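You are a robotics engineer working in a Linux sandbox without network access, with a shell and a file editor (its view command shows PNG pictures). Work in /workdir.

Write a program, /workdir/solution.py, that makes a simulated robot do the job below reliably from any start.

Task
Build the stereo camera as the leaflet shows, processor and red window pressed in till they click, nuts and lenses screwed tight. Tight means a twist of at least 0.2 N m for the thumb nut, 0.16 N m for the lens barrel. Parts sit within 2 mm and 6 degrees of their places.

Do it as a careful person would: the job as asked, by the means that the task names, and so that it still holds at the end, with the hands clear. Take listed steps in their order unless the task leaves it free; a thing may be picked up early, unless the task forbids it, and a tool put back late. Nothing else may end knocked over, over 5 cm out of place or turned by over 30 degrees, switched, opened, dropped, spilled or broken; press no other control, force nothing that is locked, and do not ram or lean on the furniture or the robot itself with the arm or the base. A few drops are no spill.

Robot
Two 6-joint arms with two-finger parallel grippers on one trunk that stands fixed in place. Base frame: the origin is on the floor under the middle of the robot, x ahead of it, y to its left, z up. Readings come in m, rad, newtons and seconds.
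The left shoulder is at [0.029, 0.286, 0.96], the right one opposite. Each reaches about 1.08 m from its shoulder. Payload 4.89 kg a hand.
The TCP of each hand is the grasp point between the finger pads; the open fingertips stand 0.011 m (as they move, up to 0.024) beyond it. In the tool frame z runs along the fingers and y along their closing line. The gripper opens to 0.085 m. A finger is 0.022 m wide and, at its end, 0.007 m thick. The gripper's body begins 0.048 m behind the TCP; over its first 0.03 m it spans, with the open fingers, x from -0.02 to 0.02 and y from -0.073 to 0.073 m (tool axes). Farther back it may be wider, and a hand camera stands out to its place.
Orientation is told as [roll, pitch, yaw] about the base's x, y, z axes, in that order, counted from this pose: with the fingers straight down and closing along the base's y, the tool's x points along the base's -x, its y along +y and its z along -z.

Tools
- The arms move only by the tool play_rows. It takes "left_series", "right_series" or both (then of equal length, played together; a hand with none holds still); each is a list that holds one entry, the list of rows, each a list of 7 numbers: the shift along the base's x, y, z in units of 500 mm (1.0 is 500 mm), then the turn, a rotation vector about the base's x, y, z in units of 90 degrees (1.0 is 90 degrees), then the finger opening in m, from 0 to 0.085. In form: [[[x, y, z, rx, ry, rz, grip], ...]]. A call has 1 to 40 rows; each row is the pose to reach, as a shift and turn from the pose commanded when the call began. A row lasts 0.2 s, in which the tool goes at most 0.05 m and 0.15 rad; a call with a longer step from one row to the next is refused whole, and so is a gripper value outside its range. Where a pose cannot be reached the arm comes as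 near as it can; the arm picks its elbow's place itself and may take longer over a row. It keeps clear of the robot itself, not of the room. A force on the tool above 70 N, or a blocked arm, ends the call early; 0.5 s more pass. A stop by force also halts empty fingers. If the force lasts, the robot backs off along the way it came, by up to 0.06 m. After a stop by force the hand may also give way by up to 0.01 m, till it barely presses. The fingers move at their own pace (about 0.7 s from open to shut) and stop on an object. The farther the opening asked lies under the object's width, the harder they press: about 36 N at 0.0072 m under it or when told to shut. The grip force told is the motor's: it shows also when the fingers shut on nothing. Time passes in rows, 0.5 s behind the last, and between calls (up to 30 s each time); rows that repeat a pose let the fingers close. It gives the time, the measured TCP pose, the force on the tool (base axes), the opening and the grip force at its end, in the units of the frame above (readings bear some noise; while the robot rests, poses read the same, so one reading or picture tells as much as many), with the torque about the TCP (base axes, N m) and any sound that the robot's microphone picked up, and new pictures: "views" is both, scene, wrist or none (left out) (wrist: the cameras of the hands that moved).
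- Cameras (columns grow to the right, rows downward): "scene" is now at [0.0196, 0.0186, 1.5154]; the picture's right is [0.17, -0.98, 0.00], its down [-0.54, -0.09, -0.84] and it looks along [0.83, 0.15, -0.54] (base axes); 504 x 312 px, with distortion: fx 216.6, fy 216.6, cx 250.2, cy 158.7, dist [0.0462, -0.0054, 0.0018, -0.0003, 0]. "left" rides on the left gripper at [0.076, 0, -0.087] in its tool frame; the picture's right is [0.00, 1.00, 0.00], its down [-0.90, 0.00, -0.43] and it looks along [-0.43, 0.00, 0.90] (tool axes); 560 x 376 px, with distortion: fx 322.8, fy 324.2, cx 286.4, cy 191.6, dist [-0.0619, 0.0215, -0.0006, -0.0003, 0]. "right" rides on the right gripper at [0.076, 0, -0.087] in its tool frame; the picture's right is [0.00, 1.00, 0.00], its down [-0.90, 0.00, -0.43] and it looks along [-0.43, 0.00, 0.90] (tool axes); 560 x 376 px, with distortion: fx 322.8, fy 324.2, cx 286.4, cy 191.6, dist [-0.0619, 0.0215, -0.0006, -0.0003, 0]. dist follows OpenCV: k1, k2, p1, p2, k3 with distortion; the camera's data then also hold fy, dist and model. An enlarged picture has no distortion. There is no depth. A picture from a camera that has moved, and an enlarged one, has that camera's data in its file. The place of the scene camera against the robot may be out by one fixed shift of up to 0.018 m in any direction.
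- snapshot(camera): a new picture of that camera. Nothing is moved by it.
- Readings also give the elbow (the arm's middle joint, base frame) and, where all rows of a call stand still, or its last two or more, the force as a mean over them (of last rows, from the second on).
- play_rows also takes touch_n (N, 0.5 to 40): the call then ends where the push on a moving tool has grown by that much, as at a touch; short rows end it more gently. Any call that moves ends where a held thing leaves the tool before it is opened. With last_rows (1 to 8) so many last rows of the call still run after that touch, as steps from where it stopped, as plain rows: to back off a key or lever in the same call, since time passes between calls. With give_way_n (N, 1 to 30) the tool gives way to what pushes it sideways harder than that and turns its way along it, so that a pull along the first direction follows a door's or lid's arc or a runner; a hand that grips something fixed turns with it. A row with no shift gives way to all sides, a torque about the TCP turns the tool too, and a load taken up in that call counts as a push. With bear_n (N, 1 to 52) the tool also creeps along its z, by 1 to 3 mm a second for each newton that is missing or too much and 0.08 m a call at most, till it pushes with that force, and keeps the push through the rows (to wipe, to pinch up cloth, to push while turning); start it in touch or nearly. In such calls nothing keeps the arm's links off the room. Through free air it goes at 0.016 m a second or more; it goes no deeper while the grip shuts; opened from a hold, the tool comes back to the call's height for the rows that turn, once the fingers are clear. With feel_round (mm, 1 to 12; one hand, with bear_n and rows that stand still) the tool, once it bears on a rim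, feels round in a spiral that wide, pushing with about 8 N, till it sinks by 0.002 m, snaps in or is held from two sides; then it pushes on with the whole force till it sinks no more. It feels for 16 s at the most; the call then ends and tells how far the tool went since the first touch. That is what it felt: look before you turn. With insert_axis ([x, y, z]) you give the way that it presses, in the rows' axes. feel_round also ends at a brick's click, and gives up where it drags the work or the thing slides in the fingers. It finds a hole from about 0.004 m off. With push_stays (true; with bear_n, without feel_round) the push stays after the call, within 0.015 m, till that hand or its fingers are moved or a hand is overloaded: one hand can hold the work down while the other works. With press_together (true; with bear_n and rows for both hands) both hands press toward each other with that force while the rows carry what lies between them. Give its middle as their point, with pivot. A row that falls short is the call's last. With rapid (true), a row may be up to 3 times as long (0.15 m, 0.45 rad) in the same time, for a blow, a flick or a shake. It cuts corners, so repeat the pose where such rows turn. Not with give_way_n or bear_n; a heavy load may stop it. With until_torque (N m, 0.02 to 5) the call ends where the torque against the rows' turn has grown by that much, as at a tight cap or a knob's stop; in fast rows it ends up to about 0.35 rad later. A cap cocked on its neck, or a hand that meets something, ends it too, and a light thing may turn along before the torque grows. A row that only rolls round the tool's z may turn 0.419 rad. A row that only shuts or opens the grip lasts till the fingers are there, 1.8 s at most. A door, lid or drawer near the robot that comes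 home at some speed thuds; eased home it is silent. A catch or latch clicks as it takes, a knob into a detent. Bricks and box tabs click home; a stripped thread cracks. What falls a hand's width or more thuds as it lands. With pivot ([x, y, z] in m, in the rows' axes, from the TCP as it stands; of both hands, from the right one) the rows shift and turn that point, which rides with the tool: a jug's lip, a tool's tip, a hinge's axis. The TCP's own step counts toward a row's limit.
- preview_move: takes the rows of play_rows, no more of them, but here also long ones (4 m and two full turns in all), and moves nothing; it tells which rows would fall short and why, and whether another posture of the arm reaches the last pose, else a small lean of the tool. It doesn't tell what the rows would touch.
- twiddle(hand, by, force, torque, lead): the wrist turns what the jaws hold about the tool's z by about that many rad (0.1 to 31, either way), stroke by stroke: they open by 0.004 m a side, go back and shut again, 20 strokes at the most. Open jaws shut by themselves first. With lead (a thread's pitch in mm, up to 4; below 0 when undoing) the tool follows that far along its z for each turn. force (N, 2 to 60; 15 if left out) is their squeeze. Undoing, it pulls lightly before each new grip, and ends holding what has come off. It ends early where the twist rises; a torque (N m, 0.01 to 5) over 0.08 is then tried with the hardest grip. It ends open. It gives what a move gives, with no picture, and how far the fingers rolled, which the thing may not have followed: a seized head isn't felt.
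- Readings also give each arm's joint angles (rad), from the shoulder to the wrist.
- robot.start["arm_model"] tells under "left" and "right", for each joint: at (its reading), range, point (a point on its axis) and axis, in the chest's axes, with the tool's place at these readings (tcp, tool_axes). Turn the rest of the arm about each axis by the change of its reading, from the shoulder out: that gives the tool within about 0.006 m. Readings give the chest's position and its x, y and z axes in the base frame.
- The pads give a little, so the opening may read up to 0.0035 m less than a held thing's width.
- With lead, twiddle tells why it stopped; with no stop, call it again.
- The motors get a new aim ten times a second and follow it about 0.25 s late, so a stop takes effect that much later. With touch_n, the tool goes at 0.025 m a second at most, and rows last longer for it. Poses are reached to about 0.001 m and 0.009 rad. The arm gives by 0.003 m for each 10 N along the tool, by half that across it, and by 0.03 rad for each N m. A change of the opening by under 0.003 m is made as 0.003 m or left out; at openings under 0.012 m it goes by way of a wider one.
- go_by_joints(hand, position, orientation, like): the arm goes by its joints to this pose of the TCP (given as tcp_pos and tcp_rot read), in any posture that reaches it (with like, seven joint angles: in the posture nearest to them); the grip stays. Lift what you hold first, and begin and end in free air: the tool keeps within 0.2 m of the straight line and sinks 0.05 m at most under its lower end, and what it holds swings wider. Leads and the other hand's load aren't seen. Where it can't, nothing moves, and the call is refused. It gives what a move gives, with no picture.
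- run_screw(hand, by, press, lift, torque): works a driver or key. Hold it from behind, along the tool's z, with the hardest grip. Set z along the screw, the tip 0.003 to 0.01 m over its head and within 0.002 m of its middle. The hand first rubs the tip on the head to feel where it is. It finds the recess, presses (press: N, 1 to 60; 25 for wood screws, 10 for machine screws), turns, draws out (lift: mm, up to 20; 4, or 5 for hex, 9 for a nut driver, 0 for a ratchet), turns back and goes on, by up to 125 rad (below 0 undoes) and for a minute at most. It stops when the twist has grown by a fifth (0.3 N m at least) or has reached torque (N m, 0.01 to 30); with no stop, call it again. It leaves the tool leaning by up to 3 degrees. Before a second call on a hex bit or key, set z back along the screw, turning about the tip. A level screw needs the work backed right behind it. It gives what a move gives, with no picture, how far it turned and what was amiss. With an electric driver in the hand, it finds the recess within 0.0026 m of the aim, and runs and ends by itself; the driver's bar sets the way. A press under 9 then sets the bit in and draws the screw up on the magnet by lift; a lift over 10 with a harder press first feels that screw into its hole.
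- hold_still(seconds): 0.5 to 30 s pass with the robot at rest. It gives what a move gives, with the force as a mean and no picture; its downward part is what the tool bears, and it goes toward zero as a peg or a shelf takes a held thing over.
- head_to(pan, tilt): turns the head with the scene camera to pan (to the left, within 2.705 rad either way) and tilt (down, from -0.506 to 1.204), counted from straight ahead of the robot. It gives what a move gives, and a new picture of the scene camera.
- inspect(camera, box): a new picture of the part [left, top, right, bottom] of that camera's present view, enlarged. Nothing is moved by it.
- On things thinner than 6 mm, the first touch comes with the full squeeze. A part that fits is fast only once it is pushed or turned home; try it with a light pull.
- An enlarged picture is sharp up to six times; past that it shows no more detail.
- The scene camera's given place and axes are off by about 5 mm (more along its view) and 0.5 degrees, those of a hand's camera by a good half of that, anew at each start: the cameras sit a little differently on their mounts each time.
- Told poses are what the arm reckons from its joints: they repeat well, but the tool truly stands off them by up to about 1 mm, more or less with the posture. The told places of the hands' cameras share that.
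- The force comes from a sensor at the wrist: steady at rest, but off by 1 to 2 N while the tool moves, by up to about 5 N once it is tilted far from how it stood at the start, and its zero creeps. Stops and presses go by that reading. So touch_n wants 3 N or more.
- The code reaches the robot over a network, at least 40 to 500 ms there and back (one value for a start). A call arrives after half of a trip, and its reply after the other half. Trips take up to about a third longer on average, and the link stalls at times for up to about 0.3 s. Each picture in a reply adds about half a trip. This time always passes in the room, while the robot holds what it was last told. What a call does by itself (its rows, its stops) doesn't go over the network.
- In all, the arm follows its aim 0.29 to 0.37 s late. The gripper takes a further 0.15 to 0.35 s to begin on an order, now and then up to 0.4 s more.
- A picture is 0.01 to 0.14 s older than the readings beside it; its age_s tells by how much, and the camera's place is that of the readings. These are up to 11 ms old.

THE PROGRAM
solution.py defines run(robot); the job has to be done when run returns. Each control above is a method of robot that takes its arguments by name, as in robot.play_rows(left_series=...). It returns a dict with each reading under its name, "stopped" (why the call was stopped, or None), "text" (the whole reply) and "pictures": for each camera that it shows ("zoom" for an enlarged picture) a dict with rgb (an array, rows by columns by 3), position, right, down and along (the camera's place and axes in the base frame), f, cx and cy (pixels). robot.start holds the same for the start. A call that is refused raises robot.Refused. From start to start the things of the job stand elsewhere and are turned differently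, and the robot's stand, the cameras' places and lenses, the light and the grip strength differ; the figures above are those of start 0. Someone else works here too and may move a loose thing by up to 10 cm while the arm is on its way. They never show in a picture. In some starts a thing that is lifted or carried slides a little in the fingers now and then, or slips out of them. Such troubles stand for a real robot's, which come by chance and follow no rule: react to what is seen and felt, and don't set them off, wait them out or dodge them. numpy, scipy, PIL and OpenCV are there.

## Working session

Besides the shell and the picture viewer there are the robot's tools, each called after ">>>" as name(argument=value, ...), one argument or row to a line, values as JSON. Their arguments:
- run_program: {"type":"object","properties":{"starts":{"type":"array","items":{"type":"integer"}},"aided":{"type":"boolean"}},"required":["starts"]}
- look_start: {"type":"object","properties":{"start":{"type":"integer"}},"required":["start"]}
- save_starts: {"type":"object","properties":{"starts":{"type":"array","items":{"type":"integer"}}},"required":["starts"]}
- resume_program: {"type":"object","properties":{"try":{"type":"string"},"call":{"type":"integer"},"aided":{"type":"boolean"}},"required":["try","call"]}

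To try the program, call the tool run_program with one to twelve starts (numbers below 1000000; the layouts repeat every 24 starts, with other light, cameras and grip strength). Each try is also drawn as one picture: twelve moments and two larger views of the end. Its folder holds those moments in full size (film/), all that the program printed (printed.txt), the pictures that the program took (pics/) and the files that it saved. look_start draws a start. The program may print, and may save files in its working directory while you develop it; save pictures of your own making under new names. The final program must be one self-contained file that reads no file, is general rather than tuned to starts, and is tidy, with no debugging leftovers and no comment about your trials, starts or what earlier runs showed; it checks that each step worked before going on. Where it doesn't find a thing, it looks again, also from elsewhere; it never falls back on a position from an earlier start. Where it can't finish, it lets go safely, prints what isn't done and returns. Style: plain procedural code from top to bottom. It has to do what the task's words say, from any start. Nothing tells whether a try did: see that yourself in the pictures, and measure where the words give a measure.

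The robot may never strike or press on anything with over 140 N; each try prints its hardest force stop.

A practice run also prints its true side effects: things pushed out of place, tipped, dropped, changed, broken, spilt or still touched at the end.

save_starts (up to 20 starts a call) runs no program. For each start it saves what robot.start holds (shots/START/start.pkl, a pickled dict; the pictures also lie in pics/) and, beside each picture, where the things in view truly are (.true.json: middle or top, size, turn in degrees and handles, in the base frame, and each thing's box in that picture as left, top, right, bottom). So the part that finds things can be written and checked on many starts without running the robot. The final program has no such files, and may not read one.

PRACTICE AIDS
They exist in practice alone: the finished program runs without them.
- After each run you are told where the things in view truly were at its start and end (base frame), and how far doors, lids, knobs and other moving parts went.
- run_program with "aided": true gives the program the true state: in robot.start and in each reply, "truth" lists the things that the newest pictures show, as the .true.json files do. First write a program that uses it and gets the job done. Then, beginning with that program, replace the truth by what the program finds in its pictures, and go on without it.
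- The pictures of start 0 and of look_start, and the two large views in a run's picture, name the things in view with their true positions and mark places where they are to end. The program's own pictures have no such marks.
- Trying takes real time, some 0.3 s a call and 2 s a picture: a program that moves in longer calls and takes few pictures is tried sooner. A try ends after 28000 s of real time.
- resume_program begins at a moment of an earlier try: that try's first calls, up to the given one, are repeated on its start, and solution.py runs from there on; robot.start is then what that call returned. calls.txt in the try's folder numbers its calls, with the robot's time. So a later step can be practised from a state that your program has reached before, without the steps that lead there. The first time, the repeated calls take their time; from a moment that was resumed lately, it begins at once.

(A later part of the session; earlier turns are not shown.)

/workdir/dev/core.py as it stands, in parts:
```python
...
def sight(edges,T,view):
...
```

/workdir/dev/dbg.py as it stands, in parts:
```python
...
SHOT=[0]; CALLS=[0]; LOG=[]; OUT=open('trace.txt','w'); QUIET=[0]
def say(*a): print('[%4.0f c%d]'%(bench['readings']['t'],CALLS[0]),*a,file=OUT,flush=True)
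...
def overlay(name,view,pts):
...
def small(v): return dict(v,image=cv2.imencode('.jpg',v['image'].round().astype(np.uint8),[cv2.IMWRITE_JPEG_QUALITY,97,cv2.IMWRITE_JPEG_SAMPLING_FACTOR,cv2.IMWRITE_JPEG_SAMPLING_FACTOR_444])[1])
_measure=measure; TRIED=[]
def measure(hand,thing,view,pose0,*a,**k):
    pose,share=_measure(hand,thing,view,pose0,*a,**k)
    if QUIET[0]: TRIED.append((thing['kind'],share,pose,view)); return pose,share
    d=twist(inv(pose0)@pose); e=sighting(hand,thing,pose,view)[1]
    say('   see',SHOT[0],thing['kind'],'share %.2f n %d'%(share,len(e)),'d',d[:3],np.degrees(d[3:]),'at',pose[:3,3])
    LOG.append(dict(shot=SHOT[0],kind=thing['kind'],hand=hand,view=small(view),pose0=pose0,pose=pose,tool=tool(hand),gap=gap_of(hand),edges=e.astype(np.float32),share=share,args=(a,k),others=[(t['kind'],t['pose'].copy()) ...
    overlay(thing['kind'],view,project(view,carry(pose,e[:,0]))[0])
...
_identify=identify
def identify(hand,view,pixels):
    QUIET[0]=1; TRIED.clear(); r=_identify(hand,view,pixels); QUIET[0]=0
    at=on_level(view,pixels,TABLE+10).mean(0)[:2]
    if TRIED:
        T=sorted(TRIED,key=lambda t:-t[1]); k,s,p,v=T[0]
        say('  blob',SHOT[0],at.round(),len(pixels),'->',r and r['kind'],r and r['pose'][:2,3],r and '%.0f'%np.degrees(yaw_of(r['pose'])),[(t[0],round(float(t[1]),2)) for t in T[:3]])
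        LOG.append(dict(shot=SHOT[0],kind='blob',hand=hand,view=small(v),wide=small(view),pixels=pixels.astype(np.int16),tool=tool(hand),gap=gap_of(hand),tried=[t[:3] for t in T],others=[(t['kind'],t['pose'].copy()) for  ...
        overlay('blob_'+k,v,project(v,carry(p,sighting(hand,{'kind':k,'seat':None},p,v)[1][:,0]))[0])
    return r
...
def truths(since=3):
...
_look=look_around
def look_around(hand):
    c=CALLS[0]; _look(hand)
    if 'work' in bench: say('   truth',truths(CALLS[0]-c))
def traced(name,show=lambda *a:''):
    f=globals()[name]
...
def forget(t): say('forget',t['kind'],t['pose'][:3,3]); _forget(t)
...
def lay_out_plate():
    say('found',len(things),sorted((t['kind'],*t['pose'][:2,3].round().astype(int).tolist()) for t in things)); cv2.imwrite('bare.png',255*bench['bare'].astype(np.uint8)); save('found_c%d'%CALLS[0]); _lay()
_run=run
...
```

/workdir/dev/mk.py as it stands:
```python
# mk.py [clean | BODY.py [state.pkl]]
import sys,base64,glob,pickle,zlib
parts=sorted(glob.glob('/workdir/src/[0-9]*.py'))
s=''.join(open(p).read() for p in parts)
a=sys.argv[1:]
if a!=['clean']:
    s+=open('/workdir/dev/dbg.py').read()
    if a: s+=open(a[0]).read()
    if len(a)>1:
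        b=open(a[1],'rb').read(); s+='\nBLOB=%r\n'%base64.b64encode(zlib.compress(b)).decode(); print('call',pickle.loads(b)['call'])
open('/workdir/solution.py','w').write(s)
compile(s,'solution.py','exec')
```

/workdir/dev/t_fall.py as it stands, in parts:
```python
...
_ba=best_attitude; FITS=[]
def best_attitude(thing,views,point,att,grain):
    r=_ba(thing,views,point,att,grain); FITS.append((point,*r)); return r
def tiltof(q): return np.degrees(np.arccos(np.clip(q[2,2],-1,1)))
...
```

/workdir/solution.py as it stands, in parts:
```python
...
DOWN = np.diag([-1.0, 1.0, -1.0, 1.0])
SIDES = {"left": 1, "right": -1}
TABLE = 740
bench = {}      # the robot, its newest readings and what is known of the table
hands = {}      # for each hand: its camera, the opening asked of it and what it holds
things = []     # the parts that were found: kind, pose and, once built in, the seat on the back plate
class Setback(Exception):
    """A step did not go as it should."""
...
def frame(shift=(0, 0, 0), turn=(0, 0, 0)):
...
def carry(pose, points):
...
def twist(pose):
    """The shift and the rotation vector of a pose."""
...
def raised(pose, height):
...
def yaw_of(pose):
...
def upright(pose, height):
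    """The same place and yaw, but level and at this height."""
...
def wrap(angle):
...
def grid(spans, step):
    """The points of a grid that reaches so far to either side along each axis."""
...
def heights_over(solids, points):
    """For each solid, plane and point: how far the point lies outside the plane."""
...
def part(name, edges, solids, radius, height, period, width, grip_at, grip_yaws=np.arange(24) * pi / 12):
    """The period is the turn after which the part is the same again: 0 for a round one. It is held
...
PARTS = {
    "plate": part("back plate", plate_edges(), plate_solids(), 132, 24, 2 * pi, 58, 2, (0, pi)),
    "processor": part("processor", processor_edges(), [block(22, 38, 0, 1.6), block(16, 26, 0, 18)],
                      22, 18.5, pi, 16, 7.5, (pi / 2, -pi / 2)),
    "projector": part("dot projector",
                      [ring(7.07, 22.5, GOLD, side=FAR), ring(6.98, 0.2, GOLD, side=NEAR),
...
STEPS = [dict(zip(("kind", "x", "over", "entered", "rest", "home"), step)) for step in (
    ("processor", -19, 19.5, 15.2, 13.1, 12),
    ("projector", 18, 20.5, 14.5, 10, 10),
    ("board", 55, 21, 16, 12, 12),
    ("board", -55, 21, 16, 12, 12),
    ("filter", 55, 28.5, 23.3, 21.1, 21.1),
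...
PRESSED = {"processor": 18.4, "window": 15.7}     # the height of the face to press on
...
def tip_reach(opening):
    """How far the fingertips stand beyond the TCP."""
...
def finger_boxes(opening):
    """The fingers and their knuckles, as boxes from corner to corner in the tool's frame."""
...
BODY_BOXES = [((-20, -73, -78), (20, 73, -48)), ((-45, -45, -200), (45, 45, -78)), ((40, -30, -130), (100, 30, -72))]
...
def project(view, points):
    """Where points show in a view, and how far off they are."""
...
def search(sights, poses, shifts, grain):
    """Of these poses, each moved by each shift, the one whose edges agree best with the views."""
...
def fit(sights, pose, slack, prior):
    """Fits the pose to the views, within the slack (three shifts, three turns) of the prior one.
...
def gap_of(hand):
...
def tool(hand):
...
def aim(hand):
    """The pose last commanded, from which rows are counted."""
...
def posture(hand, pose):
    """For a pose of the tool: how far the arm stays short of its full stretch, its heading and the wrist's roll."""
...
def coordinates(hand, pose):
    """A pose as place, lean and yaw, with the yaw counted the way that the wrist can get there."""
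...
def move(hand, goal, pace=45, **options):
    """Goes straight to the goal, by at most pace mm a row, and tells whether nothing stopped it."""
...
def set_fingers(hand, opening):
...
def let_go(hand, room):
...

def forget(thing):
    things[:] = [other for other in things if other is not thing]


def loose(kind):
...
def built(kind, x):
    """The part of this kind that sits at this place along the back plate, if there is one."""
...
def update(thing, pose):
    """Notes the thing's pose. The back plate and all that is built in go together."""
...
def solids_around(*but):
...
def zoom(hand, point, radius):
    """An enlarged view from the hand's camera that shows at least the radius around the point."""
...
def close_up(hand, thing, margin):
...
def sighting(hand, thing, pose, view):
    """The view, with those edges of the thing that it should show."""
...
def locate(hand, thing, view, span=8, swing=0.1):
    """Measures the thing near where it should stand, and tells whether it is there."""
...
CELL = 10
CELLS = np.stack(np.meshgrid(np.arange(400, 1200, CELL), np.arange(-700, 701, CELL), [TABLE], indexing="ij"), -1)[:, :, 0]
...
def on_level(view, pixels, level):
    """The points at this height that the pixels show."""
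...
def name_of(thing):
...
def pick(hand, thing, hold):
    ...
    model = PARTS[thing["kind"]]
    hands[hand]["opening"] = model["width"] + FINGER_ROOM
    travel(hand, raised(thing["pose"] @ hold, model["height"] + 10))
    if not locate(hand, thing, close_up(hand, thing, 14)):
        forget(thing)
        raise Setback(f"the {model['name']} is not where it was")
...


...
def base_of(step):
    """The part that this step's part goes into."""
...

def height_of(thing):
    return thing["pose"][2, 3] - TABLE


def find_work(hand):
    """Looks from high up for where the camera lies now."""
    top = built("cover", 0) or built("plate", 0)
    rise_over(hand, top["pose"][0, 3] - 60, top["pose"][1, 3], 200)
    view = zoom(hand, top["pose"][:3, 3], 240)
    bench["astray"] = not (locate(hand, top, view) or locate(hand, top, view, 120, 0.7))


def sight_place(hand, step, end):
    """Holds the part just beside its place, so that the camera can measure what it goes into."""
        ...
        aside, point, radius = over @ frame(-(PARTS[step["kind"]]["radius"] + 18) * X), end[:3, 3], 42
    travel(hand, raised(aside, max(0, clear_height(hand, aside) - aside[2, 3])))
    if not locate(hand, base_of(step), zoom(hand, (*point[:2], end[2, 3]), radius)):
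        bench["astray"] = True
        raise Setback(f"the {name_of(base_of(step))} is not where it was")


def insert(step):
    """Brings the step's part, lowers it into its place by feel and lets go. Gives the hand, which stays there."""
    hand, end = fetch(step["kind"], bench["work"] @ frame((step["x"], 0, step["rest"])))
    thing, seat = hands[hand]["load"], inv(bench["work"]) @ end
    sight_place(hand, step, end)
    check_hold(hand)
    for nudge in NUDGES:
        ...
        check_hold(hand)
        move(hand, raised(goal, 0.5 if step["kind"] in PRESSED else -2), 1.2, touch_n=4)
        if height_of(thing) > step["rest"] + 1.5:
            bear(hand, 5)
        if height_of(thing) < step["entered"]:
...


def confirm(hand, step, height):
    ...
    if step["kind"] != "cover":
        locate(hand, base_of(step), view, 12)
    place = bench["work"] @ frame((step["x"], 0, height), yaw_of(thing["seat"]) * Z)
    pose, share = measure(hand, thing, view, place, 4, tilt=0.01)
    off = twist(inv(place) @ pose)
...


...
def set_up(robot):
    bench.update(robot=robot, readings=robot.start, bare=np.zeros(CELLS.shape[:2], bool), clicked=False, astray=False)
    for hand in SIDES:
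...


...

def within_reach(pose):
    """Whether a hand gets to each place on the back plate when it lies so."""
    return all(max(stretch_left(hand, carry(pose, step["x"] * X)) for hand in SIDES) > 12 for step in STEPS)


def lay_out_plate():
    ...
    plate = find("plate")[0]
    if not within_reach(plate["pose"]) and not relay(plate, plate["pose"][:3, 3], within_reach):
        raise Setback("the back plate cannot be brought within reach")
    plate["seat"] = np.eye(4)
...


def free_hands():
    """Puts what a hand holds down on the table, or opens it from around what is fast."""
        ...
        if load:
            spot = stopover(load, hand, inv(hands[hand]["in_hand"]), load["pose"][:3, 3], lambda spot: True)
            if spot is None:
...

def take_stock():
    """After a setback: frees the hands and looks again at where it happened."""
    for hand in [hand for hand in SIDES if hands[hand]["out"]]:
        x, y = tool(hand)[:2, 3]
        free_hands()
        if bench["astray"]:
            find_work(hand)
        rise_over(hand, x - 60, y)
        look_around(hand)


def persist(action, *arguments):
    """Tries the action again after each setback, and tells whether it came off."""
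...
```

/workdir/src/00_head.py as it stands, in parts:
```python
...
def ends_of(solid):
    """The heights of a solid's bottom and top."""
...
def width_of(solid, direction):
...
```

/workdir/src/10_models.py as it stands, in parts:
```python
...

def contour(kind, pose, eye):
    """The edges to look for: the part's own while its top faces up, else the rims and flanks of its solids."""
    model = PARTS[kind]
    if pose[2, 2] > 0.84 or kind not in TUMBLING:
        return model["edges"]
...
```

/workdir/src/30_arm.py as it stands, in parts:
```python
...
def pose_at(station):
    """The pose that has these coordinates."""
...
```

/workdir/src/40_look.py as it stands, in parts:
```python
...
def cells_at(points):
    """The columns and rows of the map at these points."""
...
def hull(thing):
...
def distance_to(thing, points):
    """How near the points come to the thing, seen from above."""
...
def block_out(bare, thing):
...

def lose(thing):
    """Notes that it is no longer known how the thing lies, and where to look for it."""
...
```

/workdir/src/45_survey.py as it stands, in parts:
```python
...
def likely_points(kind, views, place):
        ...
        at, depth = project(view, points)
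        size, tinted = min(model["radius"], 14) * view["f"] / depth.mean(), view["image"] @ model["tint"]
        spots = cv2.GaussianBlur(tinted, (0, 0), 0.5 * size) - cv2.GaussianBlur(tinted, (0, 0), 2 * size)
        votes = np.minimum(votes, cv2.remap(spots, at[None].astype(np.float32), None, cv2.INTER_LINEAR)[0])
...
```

View /workdir/pics/m1.png

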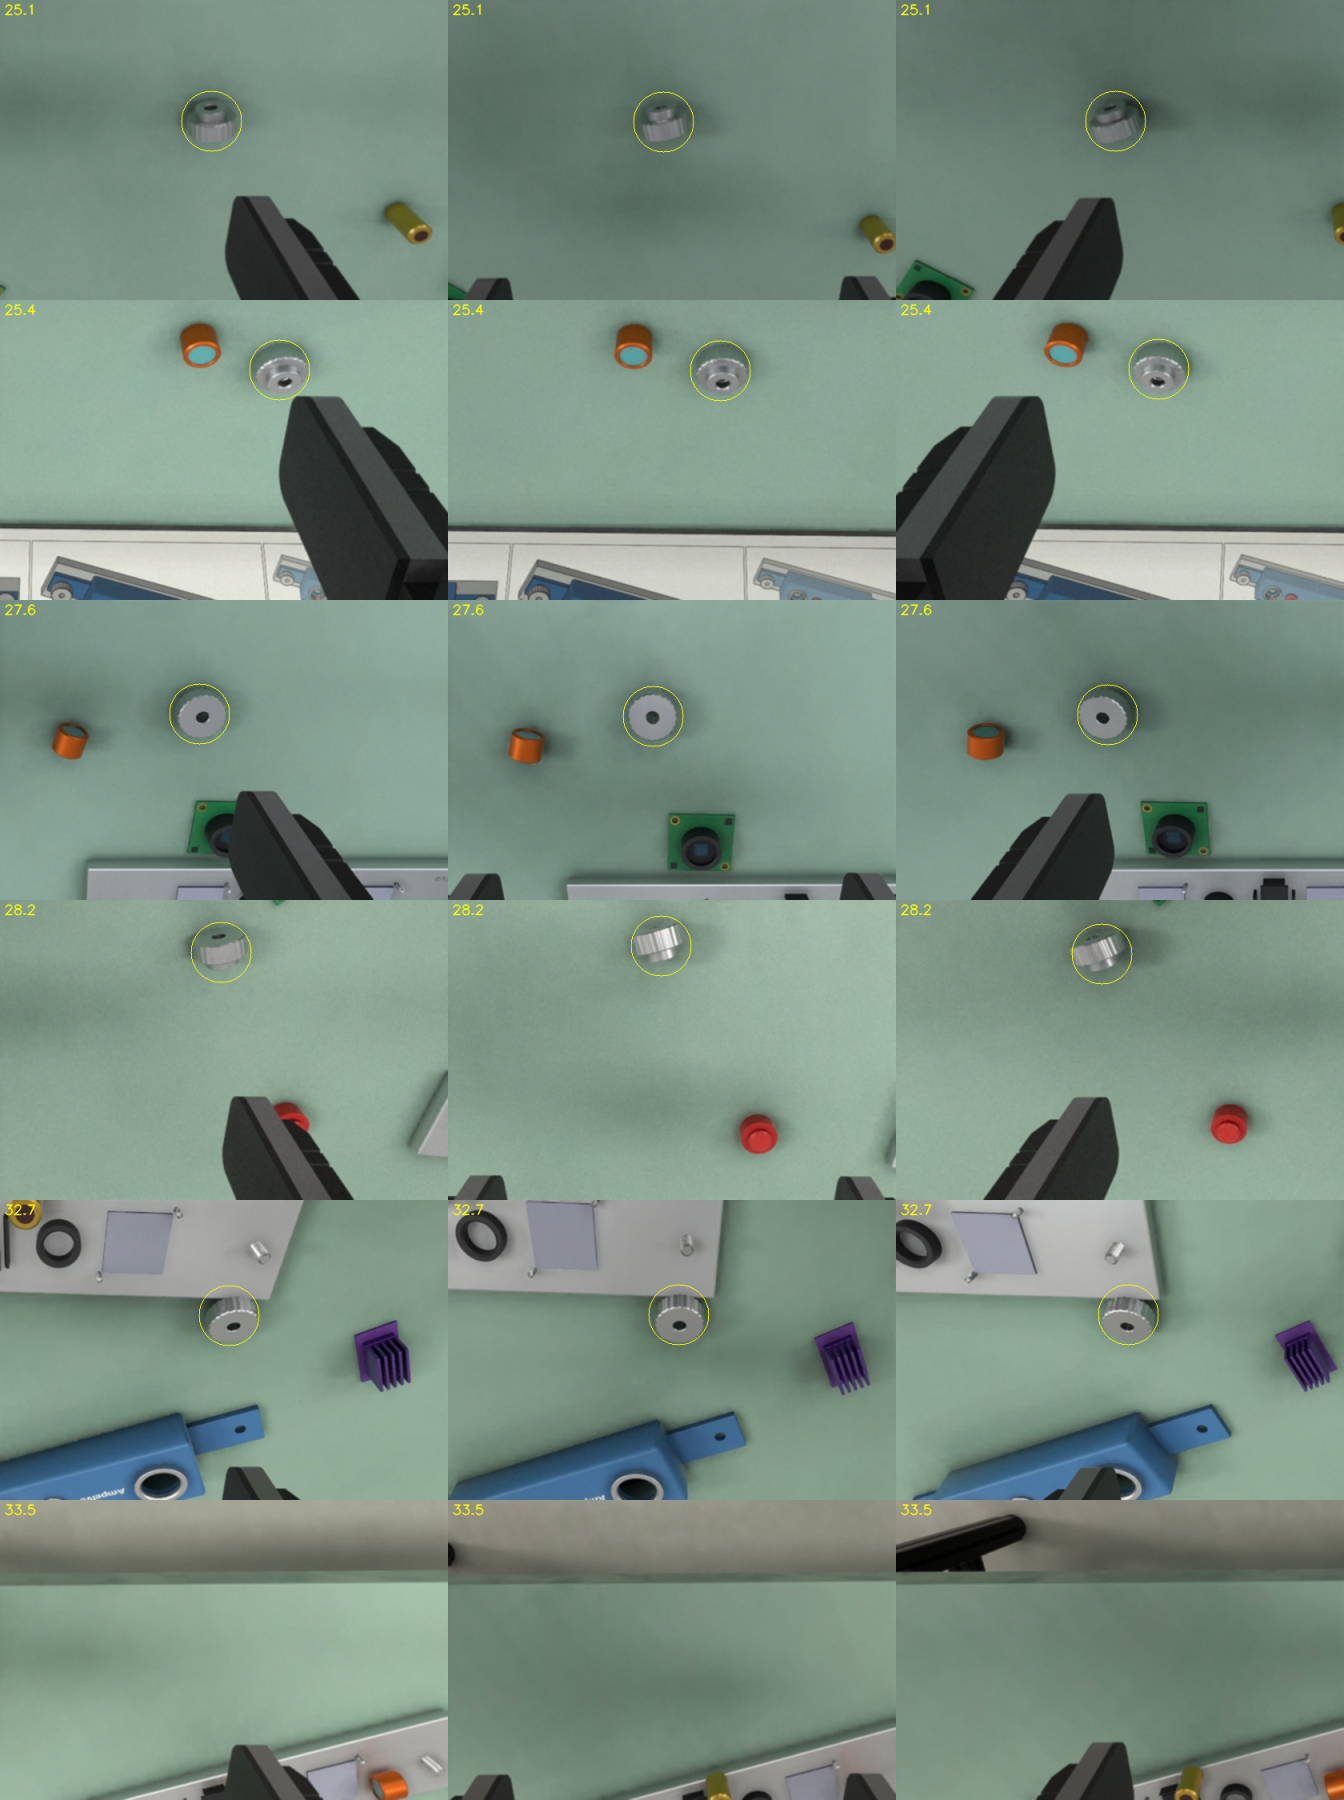

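```bash
cd /workdir; kill -- -$(cat /tmp/bash_jobs.1000/76c7e6f0ccf3/pid) 2>/dev/null; cat > /tmp/ed.py <<'E'
def sub(path,a,b,n=1):
    s=open(path).read(); assert s.count(a)>=1,(path,a); 
    if n==1: assert s.count(a)==1,(path,a,s.count(a))
    open(path,'w').write(s.replace(a,b))
H,M,V,A,L,S,P,D,B=['/workdir/src/'+n+'.py' for n in '00_head 10_models 20_vision 30_arm 40_look 45_survey 50_plan 60_handle 70_build'.split()]
E
python3 - <<'E'
exec(open('/tmp/ed.py').read())
sub(S,'''        size, tinted = min(model["radius"], 14) * view["f"] / depth.mean(), view["image"] @ model["tint"]
''','''        size, grey = min(model["radius"], 14) * view["f"] / depth.mean(), view["image"].mean(2, keepdims=True)
        tinted = np.clip(view["image"], grey - 25, grey + 25) @ model["tint"]
''')
s=open(S).read(); i=s.index('def best_attitude')
open(S,'w').write(s[:i]+'''def best_attitude(thing, views, point, attitudes):
    """Tries the thing in each attitude around the point. Gives the share of edges that bear out the best
    pose, and that pose; the share is 0 if it is too small to be believed."""
    model, starts, fits = PARTS[thing["kind"]], [], [(0, 0, None)]
    span, grain = np.clip(model["radius"] / 2, 6, 20), np.clip(model["radius"] / 8, 2, 4)
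    shifts, skip = grid((span, span, 16 if model["long"] else 10), grain), 1 + int(model["radius"] / 25)
    for attitude in attitudes:
        pose = frame(point) @ attitude @ frame(-model["height"] / 2 * Z)
        sights = [(view, shown(thing, pose, view)[::skip]) for view in views]
        starts.append(search([sight for sight in sights if len(sight[1])], [pose], shifts, grain))
    for pose, _ in sorted(starts, key=lambda start: -start[1])[:6]:
        for _ in range(3):
            sights = [(view, edges) for view in views if len(edges := shown(thing, pose, view)) > 8]
            if len(sights) < 2:
                break
            pose, share = fit(sights, pose, (5, 5, 5, 0.15, 0.15, 0.15 if model["period"] else 1e-4), pose)
        else:
            if share > (0.5 if thing["kind"] not in TUMBLING else 0.74 if top_up(pose) else 0.35):
                fits.append(((share - 0.25) * sum(len(edges) for _, edges in sights), share, pose))
    return max(fits, key=lambda entry: entry[0])[1:]


def make_out(kind, views, place):
    """The part of this kind that the views show around the place, however it lies, if there is one."""
    thing, fits = {"kind": kind, "seat": None}, [(0, None)]
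    for point in likely_points(kind, views, place):
        for attitudes in [slanted(kind, yaw_of(place))] + [tumbled(kind)] * (kind in TUMBLING):
            if max(share for share, _ in fits) < 0.74:
                fits.append(best_attitude(thing, views, point, attitudes))
    share, pose = max(fits, key=lambda entry: entry[0])
    return dict(thing, pose=pose) if share else None


''')
sub(M,'''def contour(kind, pose, eye):''','''def top_up(pose):
    return pose[2, 2] > 0.84


def contour(kind, pose, eye):''')
sub(M,'if pose[2, 2] > 0.84 or kind','if top_up(pose) or kind')
sub('/workdir/dev/t_fall.py','''def best_attitude(thing,views,point,att,grain):
    r=_ba(thing,views,point,att,grain); FITS.append((point,*r)); return r''','''def best_attitude(thing,views,point,att):
    r=_ba(thing,views,point,att); FITS.append((point,r[1],r[0])); return r''')
E
cat > src/50_plan.py <<'E'
# ---------------------------------------------------------------- Choosing hand, hold and place

FINGER_ROOM = 16        # how much wider than a part the fingers come down around it
RELEASE_ROOM = 6        # and how much wider they open to let go of it
HIGHEST = TABLE + 130   # the TCP has to get this high over any place that it works at


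def box_points(boxes, step):
    return np.concatenate([np.stack(np.meshgrid(*(np.linspace(a, b, int(abs(b - a) / step) + 2)
                                                  for a, b in zip(*box))), -1).reshape(-1, 3) for box in boxes])


@cache
def hand_points(opening):
    boxes = finger_boxes(opening)
    return np.vstack([box_points(boxes[:2], 4), box_points(boxes[2:], 8), box_points(BODY_BOXES, 15)])


def gaps(points, solids):
    """How far each solid lies from the nearest of the points."""
    return heights_over(solids, points).max(1).min(1)


def stretch_left(hand, point, turned=DOWN):
    """How far the arm stays short of its full stretch with the tool over the point."""
    return posture(hand, frame((*point[:2], HIGHEST) - turned[:3, 3]) @ turned)[0]


def strain(hand, pose, opening, solids):
    """How awkward a pose of the tool is: infinite where the arm can't take it or the hand would touch something."""
    slack, _, roll = posture(hand, pose)
    slack = min(slack, stretch_left(hand, pose[:3, 3], pose))
    if slack < 4 or abs(roll) > 2.85:
        return np.inf
    points = carry(pose, hand_points(opening))
    points = points[points[:, 2] < max(TABLE + 85, points[:, 2].min() + 1)]
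    room = gaps(points, solids[gaps(pose[None, :3, 3], solids) < norm(points - pose[:3, 3], axis=1).max() + 12])
    if np.any(room < 0.5) or points[:, 2].min() < TABLE + 1:
        return np.inf
    return 0.5 * abs(roll) + 20 / slack + np.sum(6 / (room[room < 12] + 2) - 6 / 14)


def cheapest(ways):
    """The possible ones of these ways, by the cost that each begins with."""
    return sorted((way for way in ways if way[0] < np.inf), key=lambda way: way[0])


def holds(kind, pitch, roll):
    """The poses of the tool, in the part's frame, with which it can hold the upright part. To reach farther
    it can lean about its closing line (pitch) and across it (roll)."""
    model = PARTS[kind]
    leaning = 4 + 4 * np.sin(abs(pitch)) + (model["width"] / 2 + 2) * np.sin(abs(roll))
    fingertip = frame((-7 * np.sign(pitch), 0, tip_reach(model["width"]))) @ DOWN
    return [frame((x, 0, leaning if pitch or roll else model["grip_at"]), yaw * Z)
            @ frame(turn=roll * X) @ frame(turn=pitch * Y) @ fingertip
            for yaw in model["grip_yaws"] for x in ((0, -25, 25) if model["long"] else (0,))]


def takes(thing, start, room=FINGER_ROOM, leans=((0, 0),)):
    """The ways to take the thing at the start, the least awkward first: (cost, hand, hold)."""
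    solids, opening = solids_around(thing), PARTS[thing["kind"]]["width"] + room
    return cheapest((strain(hand, start @ hold, opening, solids) + 4 * abs(pitch) + 8 * abs(roll)
                     + 0.04 * abs(carry(hold, 22 * Z)[0]), hand, hold)
                    for pitch, roll in leans for hold in holds(thing["kind"], pitch, roll) for hand in SIDES)


def leaning_takes(thing):
    rolls = (0, 0.15, -0.15, 0.3, -0.3) if thing["kind"] in ("cover", "processor") else (0,)
    return takes(thing, thing["pose"], leans=[(pitch, roll) for pitch in grid([0.61], 0.15)[:, 0] for roll in rolls])


def alike(kind, pose):
    """The poses in which the part is the same as in this one."""
    return [pose @ frame(turn=turn * Z) for turn in np.arange(0, 2 * pi - 0.01, PARTS[kind]["period"] or pi / 12)]


def direct_way(thing, start, goal):
    """The least awkward way to take the thing from start to goal in one upright hold: (cost, hand, hold, goal)."""
    model, solids, ways = PARTS[thing["kind"]], solids_around(thing), []
    options = takes(thing, start)
    for side in SIDES:
        for cost, hand, hold in [option for option in options if option[1] == side][:24 if model["period"] else 3]:
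            ways += [(cost + strain(hand, end @ hold, model["width"] + RELEASE_ROOM, solids)
                      + 0.15 * abs(coordinates(hand, end @ hold) - coordinates(hand, start @ hold))[6], hand, hold, end)
                     for end in alike(thing["kind"], goal)]
    return min(ways, key=lambda way: way[0], default=(np.inf, None, None, None))


def room_map(thing, turned):
    """For each cell of the map: how much bare table there would be around the thing there, turned as in this pose."""
    bare, footprint = bench["bare"].copy(), np.zeros((31, 31), np.uint8)
    for other in things:
        if other is not thing:
            block_out(bare, other)
    corners = PARTS[thing["kind"]]["corners"] @ turned[:2, :3].T
    cv2.fillConvexPoly(footprint, cv2.convexHull(np.round(15 + corners / CELL).astype(np.int32)), 1)
    return cv2.erode(CELL * (cv2.distanceTransform(bare, cv2.DIST_L2, 5) - 1), footprint, borderValue=0)


def free_spots(thing, toward):
    """Poses in which the thing would stand free on the table, the roomiest and least out of the way first."""
    places, spots = CELLS[::2, ::2].reshape(-1, 3), []
    detour = norm(places - thing["pose"][:3, 3], axis=1) + 1.2 * norm(places - toward, axis=1)
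    for turn in grid([pi / 2], pi / 12)[:, 0] if PARTS[thing["kind"]]["period"] else [0]:
        yaw = yaw_of(thing["pose"]) + turn
        room = room_map(thing, frame(turn=yaw * Z))[::2, ::2].ravel()
        spots += [(way / 100 + 60 / gap + abs(turn), place, yaw)
                  for way, gap, place in zip(detour, room, places) if gap > 12]
    return (frame(place, yaw * Z) for _, place, yaw in cheapest(spots))


def stopover(thing, hand, hold, toward, suits=lambda spot: True):
    """A free spot where this hold can set the thing down and that suits what is to come, if there is one."""
    solids, opening = solids_around(thing), PARTS[thing["kind"]]["width"] + FINGER_ROOM
    spots = (spot for spot in free_spots(thing, toward)
             if stretch_left(hand, spot[:3, 3]) > 20 and suits(spot) and strain(hand, spot @ hold, opening, solids) < 4)
    return next(spots, None)


def turning_holds(thing, tilt):
    """The holds that can take a fallen part as it lies and put it down at this tilt from upright, with the
    fingertips clear of what is under it both times: (cost, hold, width, the part's pose over the new spot)."""
    model, floor = PARTS[thing["kind"]], hull(thing)[:, 2].min()
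    core = np.outer(np.arange(*ends_of(model["solids"][0])) + 0.5, Z)
    for yaw in np.arange(4) * pi / 2 if thing["kind"] == "processor" else model["grip_yaws"]:
        turned = frame(turn=yaw * Z)
        width, tips = width_of(model["solids"][0], turned[:3, 1]), carry(turned, grid((12, 0, 20), 1.5) + 15 * Z)
        laid = frame(turn=tilt * Y) @ inv(turned) @ frame(-model["height"] / 2 * Z)
        laid = raised(laid, -carry(laid, model["corners"])[:, 2].min())
        for lean in grid([1.16], 0.115)[:, 0]:
            fingers = turned @ frame(turn=(lean - tilt) * Y)
            slope, steepness = (thing["pose"] @ fingers)[2, 1:3]
            if steepness < 0.4 or abs(slope) > 0.5:
                continue
            on_pad = (core - tips[:, None]) @ fingers[:3, :3]
            contact = np.sum((np.abs(on_pad[..., 0]) < 9.5) & (on_pad[..., 2] > 1.5), 1)
            merit = np.minimum(contact, 12) - 0.1 * np.abs(on_pad[..., 0].mean(1))
            corners = tips[:, None] + carry(fingers, [(x, s * (width / 2 + 14), 0) for x in (11, -11) for s in (1, -1)])
            merit *= (corners[..., 2].min(1) > 2.5) & (carry(laid, corners)[..., 2].min(1) > 1.5)
            height = carry(thing["pose"], corners)[..., 2].min(1) - floor
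            for best in {np.argmax(merit * (height > margin)) for margin in (1.5, 6, 11)}:
                if merit[best] > 3.5 and height[best] > 1.5:
                    cost = 30 / merit[best] + lean ** 2 + np.arccos(min(steepness, 1)) ** 2 + 6 * abs(slope)
                    yield cost, frame(tips[best]) @ fingers @ frame(tip_reach(width) * Z) @ DOWN, width, laid


def way_up(thing):
    """How to put a fallen part down upright, or at least nearer to that: (hand, hold, opening, new pose).
    It is put down with the hand leaning sideways, where the wrist keeps clear of the table."""
    lying, solids = np.arccos(min(thing["pose"][2, 2], 1)), solids_around(thing)
    for tilts in ((0,), (pi / 2, -pi / 2), (pi,))[:1 + (lying > 0.6) + (lying > 2.2)]:
        options = [option for tilt in tilts for option in turning_holds(thing, tilt)]
        for room in (FINGER_ROOM, FINGER_ROOM / 2):
            ways = cheapest((cost + strain(hand, thing["pose"] @ hold, width + room, solids), hand, hold, width, laid)
                            for cost, hold, width, laid in options for hand in SIDES)
            for _, hand, hold, width, laid in ways[:4]:
                for yaw in (pi / 2, -pi / 2):
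                    stand_in = dict(thing, pose=frame(thing["pose"][:3, 3], yaw * Z))
                    spot = stopover(stand_in, hand, laid @ hold, (720, 240 * SIDES[hand], TABLE))
                    if spot is not None:
                        return hand, hold, width + room, spot @ laid
    raise Setback(f"neither hand can get at the fallen {name_of(thing)}")


# ---------------------------------------------------------------- Getting about

def route(hand, goal):
    """The poses of the tool from here to the goal that take its load round other things rather than over them."""
    load, ends = hands[hand]["load"], [aim(hand), goal]
    if not load:
        return ends
    first, last = (end @ hands[hand]["in_hand"] for end in ends)
    tight = np.minimum(room_map(load, first), room_map(load, last)) < 5
    nodes = [cell for cell in CELLS[::4, ::4][~tight[::4, ::4]] if all(stretch_left(hand, cell, end) > 40 for end in ends)]
    nodes = np.array([first[:3, 3], last[:3, 3], *nodes])[:, :2]
    cells = cells_at(np.linspace(nodes[:, None], nodes, 40))
    lengths = norm(nodes[:, None] - nodes, axis=2) * (1 + 10 * tight[cells[..., 1], cells[..., 0]].mean(0))
    before, path = shortest_path(lengths + 60, indices=0, return_predecessors=True)[1], [1]
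    while path[0]:
        path.insert(0, before[path[0]])
    covered = np.cumsum(norm(np.diff(nodes[path], axis=0), axis=1))
    start, end = (coordinates(hand, pose) for pose in ends)
    for node, share in zip(path[1:-1], covered / (covered[-1] + 1e-9)):
        aside = nodes[node] - nodes[0] - share * (nodes[1] - nodes[0])
        ends.insert(-1, frame((*aside, 0)) @ pose_at(start + share * (end - start)))
    return ends


def clear_height(hand, stations):
    """The height of the TCP at which the hand and its load pass over all that is near the way through these poses."""
    load, leaning = hands[hand]["load"], max(station[2, 2] for station in stations) > -0.99
    way = np.concatenate([np.linspace(a[:3, 3], b[:3, 3], 30) for a, b in zip(stations, stations[1:] + stations[-1:])])
    reach = max(160 if leaning else 70, PARTS[load["kind"]]["radius"] + 45 if load else 0)
    top = max([TABLE + 10] + [hull(thing)[:, 2].max() for thing in things
                              if thing is not load and distance_to(thing, way) < reach])
    if not load:
        return top + 55
    corners = carry(hands[hand]["in_hand"], PARTS[load["kind"]]["corners"])
    return top + (28 if leaning else 12) - min((corners @ station[2, :3]).min() for station in stations)


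def go(hand, goal, pace=45):
    """A move through free air, which nothing should stop."""
    if not move(hand, goal, pace):
        raise Setback(f"the {hand} arm was stopped: {bench['readings']['stopped']}")


def cross(hand, goal):
    """Goes up, across and down to the goal."""
    stations, pace = route(hand, goal), 18 if hands[hand]["load"] else 45
    level = clear_height(hand, stations)
    for index, station in enumerate(stations):
        if station[2, 3] < level - 1 or 0 < index < len(stations) - 1:
            go(hand, raised(station, max(0, level - station[2, 3])), pace)
    go(hand, goal, pace)


def park(hand):
    cross(hand, frame((470, 430 * SIDES[hand], TABLE + 230)) @ DOWN)
    hands[hand]["out"] = False


def travel(hand, goal):
    """Crosses to the goal once the other arm has made room."""
    for other in SIDES:
        if other != hand and hands[other]["out"]:
            park(other)
    hands[hand]["out"] = True
    cross(hand, goal)


def rise_over(hand, x, y, height=260, yaw=0):
    """Takes the camera high over this place; far places are looked at from nearer by, with the hand leaning."""
    place = frame((np.clip(x, 600, 820), np.clip(y, -520, 520), TABLE + height), -0.25 * (x > 780) * Y)
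    travel(hand, place @ frame(turn=yaw * Z) @ DOWN)
    if hands[hand]["opening"] < 85:
        set_fingers(hand, 85)


def hand_for(pose):
    return "left" if pose[1, 3] > 0 else "right"


# ---------------------------------------------------------------- Searching

def seek(kind, place):
    """Looks from three sides for a part that may lie anyhow around the place, and notes it if it is there."""
    hand, (x, y), views = hand_for(place), place[:2, 3], []
    for yaw in (-1.7, 0, 1.7):
        rise_over(hand, x - 25 * np.cos(yaw), y - 25 * np.sin(yaw), 170, yaw)
        views.append(zoom(hand, (x, y, TABLE + 15), max(80, 1.2 * PARTS[kind]["radius"])))
    thing = make_out(kind, views, place)
    if thing is None:
        return
    if thing["pose"][2, 2] > 0.99:
        seat = inv(bench["work"]) @ thing["pose"] if "work" in bench else None
        if height_of(thing) < 3:
            thing["pose"] = upright(thing["pose"], TABLE)
        elif seat is not None and any(is_in_place(kind, seat, step) for step in STEPS):
            thing["seat"] = upright(seat, seat[2, 3])
    things.append(thing)


def is_in_place(kind, seat, step):
    """Whether a part in this pose on the back plate sits as the step would put it."""
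    period = PARTS[kind]["period"]
    turn = wrap(yaw_of(seat) * 2 * pi / period) * period / (2 * pi) if period else 0
    return (step["kind"] == kind and norm(seat[:2, 3] - (step["x"], 0)) < 2 and abs(turn) < 0.1
            and step["home"] - 2 < seat[2, 3] < step["rest"] + 1.5)


def scan(hand, x, y, height=260, wanted=None):
    """Looks at the table from over this place. While a part of the wanted kind is missing, whatever lies
    there and is no upright part is looked at closely."""
    rise_over(hand, x, y, height)
    for place in look_around(hand):
        if wanted and missing(wanted):
            seek(wanted, place)


def survey(shift=0, wanted=None):
    """Looks over the whole table within reach, or until a part of the wanted kind is found."""
    for hand in sorted(SIDES, key=lambda hand: not hands[hand]["out"]):
        for x, y in ((660, 400), (660, 230), (660, 70), (810, 70), (810, 230), (810, 400)):
            if not loose(wanted):
                scan(hand, x - shift / 4, SIDES[hand] * y + shift, 260 + abs(shift) / 2, wanted)


def hunt(kind, last):
    """Looks for a part around the pose in which it was lost. What seems to stand just there is looked at closely."""
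    scan(hand_for(last), last[0, 3] - 60, last[1, 3], wanted=kind)
    for thing in loose(kind):
        if norm((thing["pose"] - last)[:2, 3]) < 6:
            forget(thing)
    if missing(kind):
        seek(kind, last)


E
cat > src/60_handle.py <<'E'
# ---------------------------------------------------------------- Taking and putting down

def hover(hand, thing, hold, opening):
    """Brings the opened fingers over the thing."""
    hands[hand]["opening"] = opening
    travel(hand, raised(thing["pose"] @ hold, np.ptp(hull(thing)[:, 2]) + 10))


def grip(hand, thing, hold):
    """Lowers the fingers around the thing and shuts them on it."""
    goal, width = thing["pose"] @ hold, width_of(PARTS[thing["kind"]]["solids"][0], hold[:3, 1])
    go(hand, raised(goal, np.ptp(hull(thing)[:, 2])))
    if not move(hand, goal, 4, touch_n=6):
        if tool(hand)[2, 3] > goal[2, 3] + 3:
            lose(thing)
            raise Setback(f"the fingers met something beside the {name_of(thing)}")
        move(hand, raised(tool(hand), 1), 4)
    set_fingers(hand, 0)
    if not -2.5 < gap_of(hand) - width < 7:
        lose(thing)
        raise Setback(f"the fingers missed the {name_of(thing)}")
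    hands[hand].update(load=thing, in_hand=inv(tool(hand)) @ thing["pose"])


def pick(hand, thing, hold):
    """Measures an upright part from above, grips it and measures how it sits in the fingers."""
    hover(hand, thing, hold, PARTS[thing["kind"]]["width"] + FINGER_ROOM)
    if not locate(thing, close_up(hand, thing, 14)):
        lose(thing)
        raise Setback(f"the {name_of(thing)} is not where it was")
    grip(hand, thing, hold)
    pose, share = measure(thing, close_up(hand, thing, 3), thing["pose"], 3, 0.05, 0.2)
    if share > 0.4:
        thing["pose"] = pose
    hands[hand].update(in_hand=inv(tool(hand)) @ thing["pose"], share=max(share, 0.5))


def check_hold(hand):
    thing = hands[hand]["load"]
    pose, share = measure(thing, close_up(hand, thing, 3), thing["pose"], 2, 0.03, tilt=0.01)
    slide = twist(inv(thing["pose"]) @ pose)
    if norm(slide[:3]) > 0.6 or norm(slide[3:]) > 0.02 or share < 0.65 * hands[hand]["share"]:
        raise Setback(f"the {name_of(thing)} has slid in the fingers")


def set_down(hand, spot):
    """Lowers the load on to the spot by feel, lets go and rises clear of it."""
    thing = hands[hand]["load"]
    travel(hand, raised(spot @ inv(hands[hand]["in_hand"]), 12))
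    move(hand, raised(aim(hand), -18), 1.5, touch_n=4)
    let_go(hand, FINGER_ROOM)
    rise = np.ptp(hull(thing)[:, 2]) + 10
    if fallen(thing):
        lose(thing)
    else:
        thing["pose"] = upright(thing["pose"], TABLE)
    go(hand, raised(aim(hand), rise), 10)


def relay(thing, toward, suits):
    """Moves the thing to a free spot on the table that suits, and tells whether there was a way to."""
    for _, hand, hold in takes(thing, thing["pose"])[:1] or leaning_takes(thing)[:8]:
        spot = stopover(thing, hand, hold, toward, suits)
        if spot is not None:
            pick(hand, thing, hold)
            set_down(hand, spot)
            return True
    return False


def make_room(thing, pose):
    """Moves the loose part that stands nearest to the thing, in this pose, out of the way."""
    others = [(distance_to(dict(thing, pose=pose), hull(other)), other)
              for other in things if other is not thing and other["seat"] is None]
    gap, other = min(others, key=lambda entry: entry[0], default=(np.inf, None))
    if gap > 60 or not relay(other, other["pose"][:3, 3], lambda spot: norm((spot - other["pose"])[:3, 3]) > 50):
        raise Setback(f"neither hand can get at the {name_of(thing)} or its place")


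def turn_up(thing):
    """Takes up a fallen part and puts it down more upright, to be looked at again."""
    hand, hold, opening, spot = way_up(thing)
    hover(hand, thing, hold, opening)
    grip(hand, thing, hold)
    set_down(hand, spot)
    lose(thing)


def recover():
    """Looks for the parts that were lost, and stands up those that have fallen over or on to something."""
    for _ in range(6):
        while bench["lost"]:
            hunt(*bench["lost"].popitem())
        lying = [thing for thing in things if fallen(thing)]
        if not lying:
            return
        turn_up(lying[0])
    raise Setback(f"the {name_of(lying[0])} does not stay upright")


def find(kind):
    """The loose parts of this kind; if none is known, the table is searched again from other places."""
    recover()
    for shift in (0, 70, -70):
        if not loose(kind):
            survey(shift, kind)
            recover()
    if not loose(kind):
        raise Setback(f"no {PARTS[kind]['name']} is to be seen")
    return loose(kind)


def fetch(kind, goal):
    """Takes up a part of this kind with a hand and hold that can put it at the goal. Where it stands too far
    for that, it is first brought nearer. Gives the hand and the pose, alike to the goal, to put the part in."""
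    for _ in range(4):
        ways = [(direct_way(thing, thing["pose"], goal), thing) for thing in find(kind)]
        (cost, hand, hold, end), thing = min(ways, key=lambda way: (way[0][0], norm((way[1]["pose"] - goal)[:3, 3])))
        if cost < np.inf:
            pick(hand, thing, hold)
            return hand, end
        able = {hand for end in alike(kind, goal)[:2] for _, hand, _ in takes(thing, end, RELEASE_ROOM)}
        if not able:
            make_room(thing, goal)
        elif not relay(thing, goal[:3, 3], lambda spot: any(stretch_left(hand, spot[:3, 3]) > 25 for hand in able)):
            make_room(thing, thing["pose"])
    raise Setback(f"no way was found to bring the {PARTS[kind]['name']} to its place")


E
python3 - <<'E'
exec(open('/tmp/ed.py').read())
sub(B,'''def height_of(thing):
    return thing["pose"][2, 3] - TABLE


''','')
sub(B,'''    top = built("cover", 0) or built("plate", 0)
    rise_over(hand, top["pose"][0, 3] - 60, top["pose"][1, 3], 200)
    view = zoom(hand, top["pose"][:3, 3], 240)
    bench["astray"] = not (locate(hand, top, view) or locate(hand, top, view, 120, 0.7))
''','''    top = built("cover", 0) or built("plate", 0)
    for yaw in (0, 1.5, -1.5):
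        rise_over(hand, *top["pose"][:2, 3] - 60 * frame(turn=yaw * Z)[:2, 0], 200, yaw)
        view = zoom(hand, top["pose"][:3, 3], 240)
        if locate(top, view) or locate(top, view, 120, 0.7):
            return
''')
sub(B,'clear_height(hand, aside)','clear_height(hand, [aside])')
sub(B,'''    if not locate(hand, base_of(step), zoom(hand, (*point[:2], end[2, 3]), radius)):
        bench["astray"] = True
''','''    if not locate(base_of(step), zoom(hand, (*point[:2], end[2, 3]), radius)):
''')
sub(B,'''    thing, seat = hands[hand]["load"], inv(bench["work"]) @ end
''','''    thing, seat = hands[hand]["load"], inv(bench["work"]) @ end
    short = 1 if step["kind"] in PRESSED else 0
''')
sub(B,'''        move(hand, raised(goal, 0.5 if step["kind"] in PRESSED else -2), 1.2, touch_n=4)
        if height_of(thing) > step["rest"] + 1.5:
''','''        move(hand, raised(goal, short or -2), 1.2, touch_n=4)
        if height_of(thing) > step["rest"] + short + 1.4:
''')
sub(B,'locate(hand, base_of(step), view, 12)','locate(base_of(step), view, 12)')
sub(B,'measure(hand, thing, view, place, 4, tilt=0.01)','measure(thing, view, place, 4, tilt=0.01)')
sub(B,'forget(thing)','lose(thing)',2)
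sub(B,'''    hands[hand]["opening"] = model["width"] + FINGER_ROOM
    travel(hand, raised(thing["pose"] @ hold, model["height"] + 10))
    if not locate(hand, thing, close_up(hand, thing, 14)):
''','''    hover(hand, thing, hold, model["width"] + FINGER_ROOM)
    if not locate(thing, close_up(hand, thing, 14)):
''')
sub(B,'bare=np.zeros(CELLS.shape[:2], bool), clicked=False, astray=False)','bare=np.zeros(CELLS.shape[:2], np.uint8), lost={}, clicked=False)')
sub(B,'''def within_reach(pose):
    """Whether a hand gets to each place on the back plate when it lies so."""
    return all(max(stretch_left(hand, carry(pose, step["x"] * X)) for hand in SIDES) > 12 for step in STEPS)
''','''def stretch_to_spare(pose):
    """How far the nearer arm stays short of its full stretch at the farthest place on a back plate that lies so."""
    return min(max(stretch_left(hand, carry(pose, step["x"] * X)) for hand in SIDES) for step in STEPS)
''')
sub(B,'''    if not within_reach(plate["pose"]) and not relay(plate, plate["pose"][:3, 3], within_reach):
        raise''','''    if stretch_to_spare(plate["pose"]) < 25:
        relay(plate, plate["pose"][:3, 3], lambda spot: stretch_to_spare(spot) > 60)
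        plate = find("plate")[0]
    if stretch_to_spare(plate["pose"]) < 5:
        raise''')
sub(B,''', load["pose"][:3, 3], lambda spot: True)''',''', load["pose"][:3, 3])''')
s=open(B).read(); i=s.index('def take_stock'); j=s.index('def persist')
open(B,'w').write(s[:i]+'''def take_stock():
    """After a setback: frees the hands, looks again at where it happened and at the work, and sets things right."""
    last = [tool(hand) for hand in SIDES if hands[hand]["out"]]
    free_hands()
    if "work" in bench:
        find_work(hand_for(bench["work"]))
    if last and not bench["lost"]:
        scan(hand_for(last[0]), last[0][0, 3] - 60, last[0][1, 3])
    recover()


'''+s[j:])
G='/workdir/dev/dbg.py'
sub(G,'''def measure(hand,thing,view,pose0,*a,**k):
    pose,share=_measure(hand,thing,view,pose0,*a,**k)''','''def measure(thing,view,pose0,*a,**k):
    pose,share=_measure(thing,view,pose0,*a,**k)''')
sub(G,'e=sighting(hand,thing,pose,view)[1]','e=shown(thing,pose,view)')
sub(G,"hand=hand,view=small(view),pose0=pose0,pose=pose,tool=tool(hand),gap=gap_of(hand),","view=small(view),pose0=pose0,pose=pose,")
sub(G,'''def identify(hand,view,pixels):
    QUIET[0]=1; TRIED.clear(); r=_identify(hand,view,pixels); QUIET[0]=0
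    at=on_level(view,pixels,TABLE+10).mean(0)[:2]''','''def identify(hand,view,place,length):
    QUIET[0]=1; TRIED.clear(); r=_identify(hand,view,place,length); QUIET[0]=0
    at=place[:2,3]''')
sub(G,"at.round(),len(pixels),'->'","at.round(),round(length),'->'")
sub(G,"wide=small(view),pixels=pixels.astype(np.int16),tool=tool(hand),gap=gap_of(hand),","wide=small(view),place=place,")
sub(G,"sighting(hand,{'kind':k,'seat':None},p,v)[1][:,0]","shown({'kind':k,'seat':None},p,v)[:,0]")
sub(G,'''    c=CALLS[0]; _look(hand)
    if 'work' in bench: say('   truth',truths(CALLS[0]-c))
''','''    c=CALLS[0]; r=_look(hand)
    if r: say('   odd',[p[:2,3].round().tolist() for p in r])
    if 'work' in bench: say('   truth',truths(CALLS[0]-c))
    return r
def tiltof(q): return np.degrees(np.arccos(np.clip(q[2,2],-1,1)))
_ba=best_attitude; FITS=[]
def best_attitude(thing,views,point,att):
    r=_ba(thing,views,point,att); FITS.append((point,*r)); return r
_mo=make_out
def make_out(kind,views,place):
    FITS.clear(); t=_time.process_time(); r=_mo(kind,views,place); mid=PARTS[kind]['height']/2*Z
    say('  make_out',SHOT[0],kind,place[:2,3].round(),'%.0fs'%(_time.process_time()-t),' '.join('%s(%.2f t%.0f %s)'%('*' if r and q is r['pose'] else '',s,tiltof(q),carry(q,mid).round()) if s else '-' for p,s,q in FITS))
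    tr=[t for t in truths(1) if np.hypot(t[1]-place[0,3],t[2]-place[1,3])<110 and not any(norm(t[1:3]-o['pose'][:2,3])<4 for o in things)]; say('   truth',tr)
    LOG.append(dict(shot=SHOT[0],kind='seek',what=kind,views=[small(v) for v in views],place=place,things=[dict(t) for t in things],truth=tr,pose=r and r['pose']))
    for v in views: overlay('seek_'+kind,v,project(v,carry(r['pose'],shown(r,r['pose'],v)[:,0]))[0] if r else [])
    return r
_way_up=way_up
def way_up(thing):
    t=_time.process_time(); hand,hold,opening,spot=r=_way_up(thing)
    say('way_up',thing['kind'],hand,'tilt %.0f -> %.0f'%(tiltof(thing['pose']),tiltof(spot)),'tool z',(thing['pose']@hold)[:3,2],(spot@hold)[:3,2],'opening',opening,'spot',spot[:3,3],'%.0fs'%(_time.process_time()-t)); return r
_route=route
def route(hand,goal):
    r=_route(hand,goal)
    if len(r)>2: say('   route',[p[:2,3].round().astype(int).tolist() for p in r])
    return r
''')
sub(G,"255*bench['bare'].astype(np.uint8)","255*bench['bare'].T")
E
export OMP_NUM_THREADS=1 OPENBLAS_NUM_THREADS=1
python3 dev/mk.py && python3 -m pyflakes solution.py 2>&1 | head
(timeout 550 python3 dev/t_fall.py m1 032_start25 032_start27 032_start28 > /tmp/f1.txt 2>&1 & timeout 550 python3 dev/t_fall.py m2 032_start30 032_start32 032_start33 > /tmp/f2.txt 2>&1; wait); cat /tmp/f1.txt /tmp/f2.txt | grep -v "ok .*\*(0.[89]"
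```

```text
python3.13: No module named pyflakes
25 0 window    22s BAD [] *(0.35 t101 e99.0)
25 1 nut       22s BAD [90] *(0.46 t90 e5.5)
25 2 projector  8s ok  [] 
25 3 filter     1s BAD [] *(0.91 t1 e99.0)
25 4 nut       18s BAD [180] 
25 6 lens      28s BAD [180] *(0.41 t179 e5.6)
27 0 lens      39s ok  [180] *(0.55 t178 e1.7)
27 1 window    18s ok  [39] (0.68 t36 e1.4) *(0.69 t36 e1.3) (0.68 t36 e1.4) (0.66 t39 e1.8)
27 2 filter    16s BAD [] *(0.38 t96 e99.0)
27 6 nut       17s BAD [0] *(0.38 t49 e90.3) (0.36 t45 e87.4)
27 8 lens      33s ok  [90] *(0.43 t86 e0.8)
27 9 nut       21s ok  [180] *(0.68 t179 e1.1)
28 1 window    10s ok  [180] *(0.76 t178 e1.7)
28 2 nut       20s BAD [90] *(0.47 t35 e99.0) (0.37 t84 e99.0) (0.43 t37 e99.0) (0.44 t171 e99.0) (0.41 t92 e3.6)
28 3 filter     3s ok  [] 
28 6 projector  1s ok  [] 
28 9 lens      23s ok  [180] *(0.52 t179 e1.7)
28 10 nut       16s BAD [0] *(0.55 t64 e99.0)
30 0 lens      37s ok  [90] *(0.47 t90 e0.9)
30 1 nut        3s ok  [] 
30 2 filter    14s BAD [180] (0.37 t37 e99.0) *(0.38 t35 e99.0) (0.37 t38 e4.6)
30 4 board      9s ok  [26] *(0.76 t27 e0.6)
30 5 filter    12s BAD [180, 180] (0.46 t40 e99.0) (0.53 t175 e99.0) *(0.94 t2 e0.6)
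30 6 projector  6s BAD [] *(0.44 t49 e99.0)
30 8 lens      31s BAD [90] *(0.39 t89 e5.1) (0.36 t48 e24.2)
30 9 nut        3s ok  [] 
32 0 window    14s ok  [90] *(0.58 t92 e0.7) (0.56 t89 e0.8)
32 2 board     10s ok  [0] *(0.79 t1 e0.6)
32 3 lens      36s BAD [90] 
32 7 nut       18s BAD [17] *(0.39 t36 e22.9)
32 9 lens      29s ok  [90] *(0.52 t89 e1.0) (0.35 t89 e2.9)
33 1 filter    18s ok  [90] *(0.64 t91 e1.1) (0.36 t78 e16.7)
33 3 window    13s ok  [180] *(0.67 t178 e0.8)
33 4 filter    11s BAD [90, 180] (0.60 t88 e1.3) (0.52 t94 e1.7) *(0.98 t0 e0.9)
33 5 nut       18s BAD [] (0.38 t43 e99.0) *(0.40 t47 e99.0)
33 7 board     15s ok  [17] *(0.74 t17 e0.8)
33 8 lens      23s ok  [180] *(0.50 t180 e1.4) (0.36 t176 e4.8)
33 9 processor  8s BAD [100] *(0.78 t10 e3.6)
33 10 nut       20s ok  [90] *(0.57 t89 e0.9)
```

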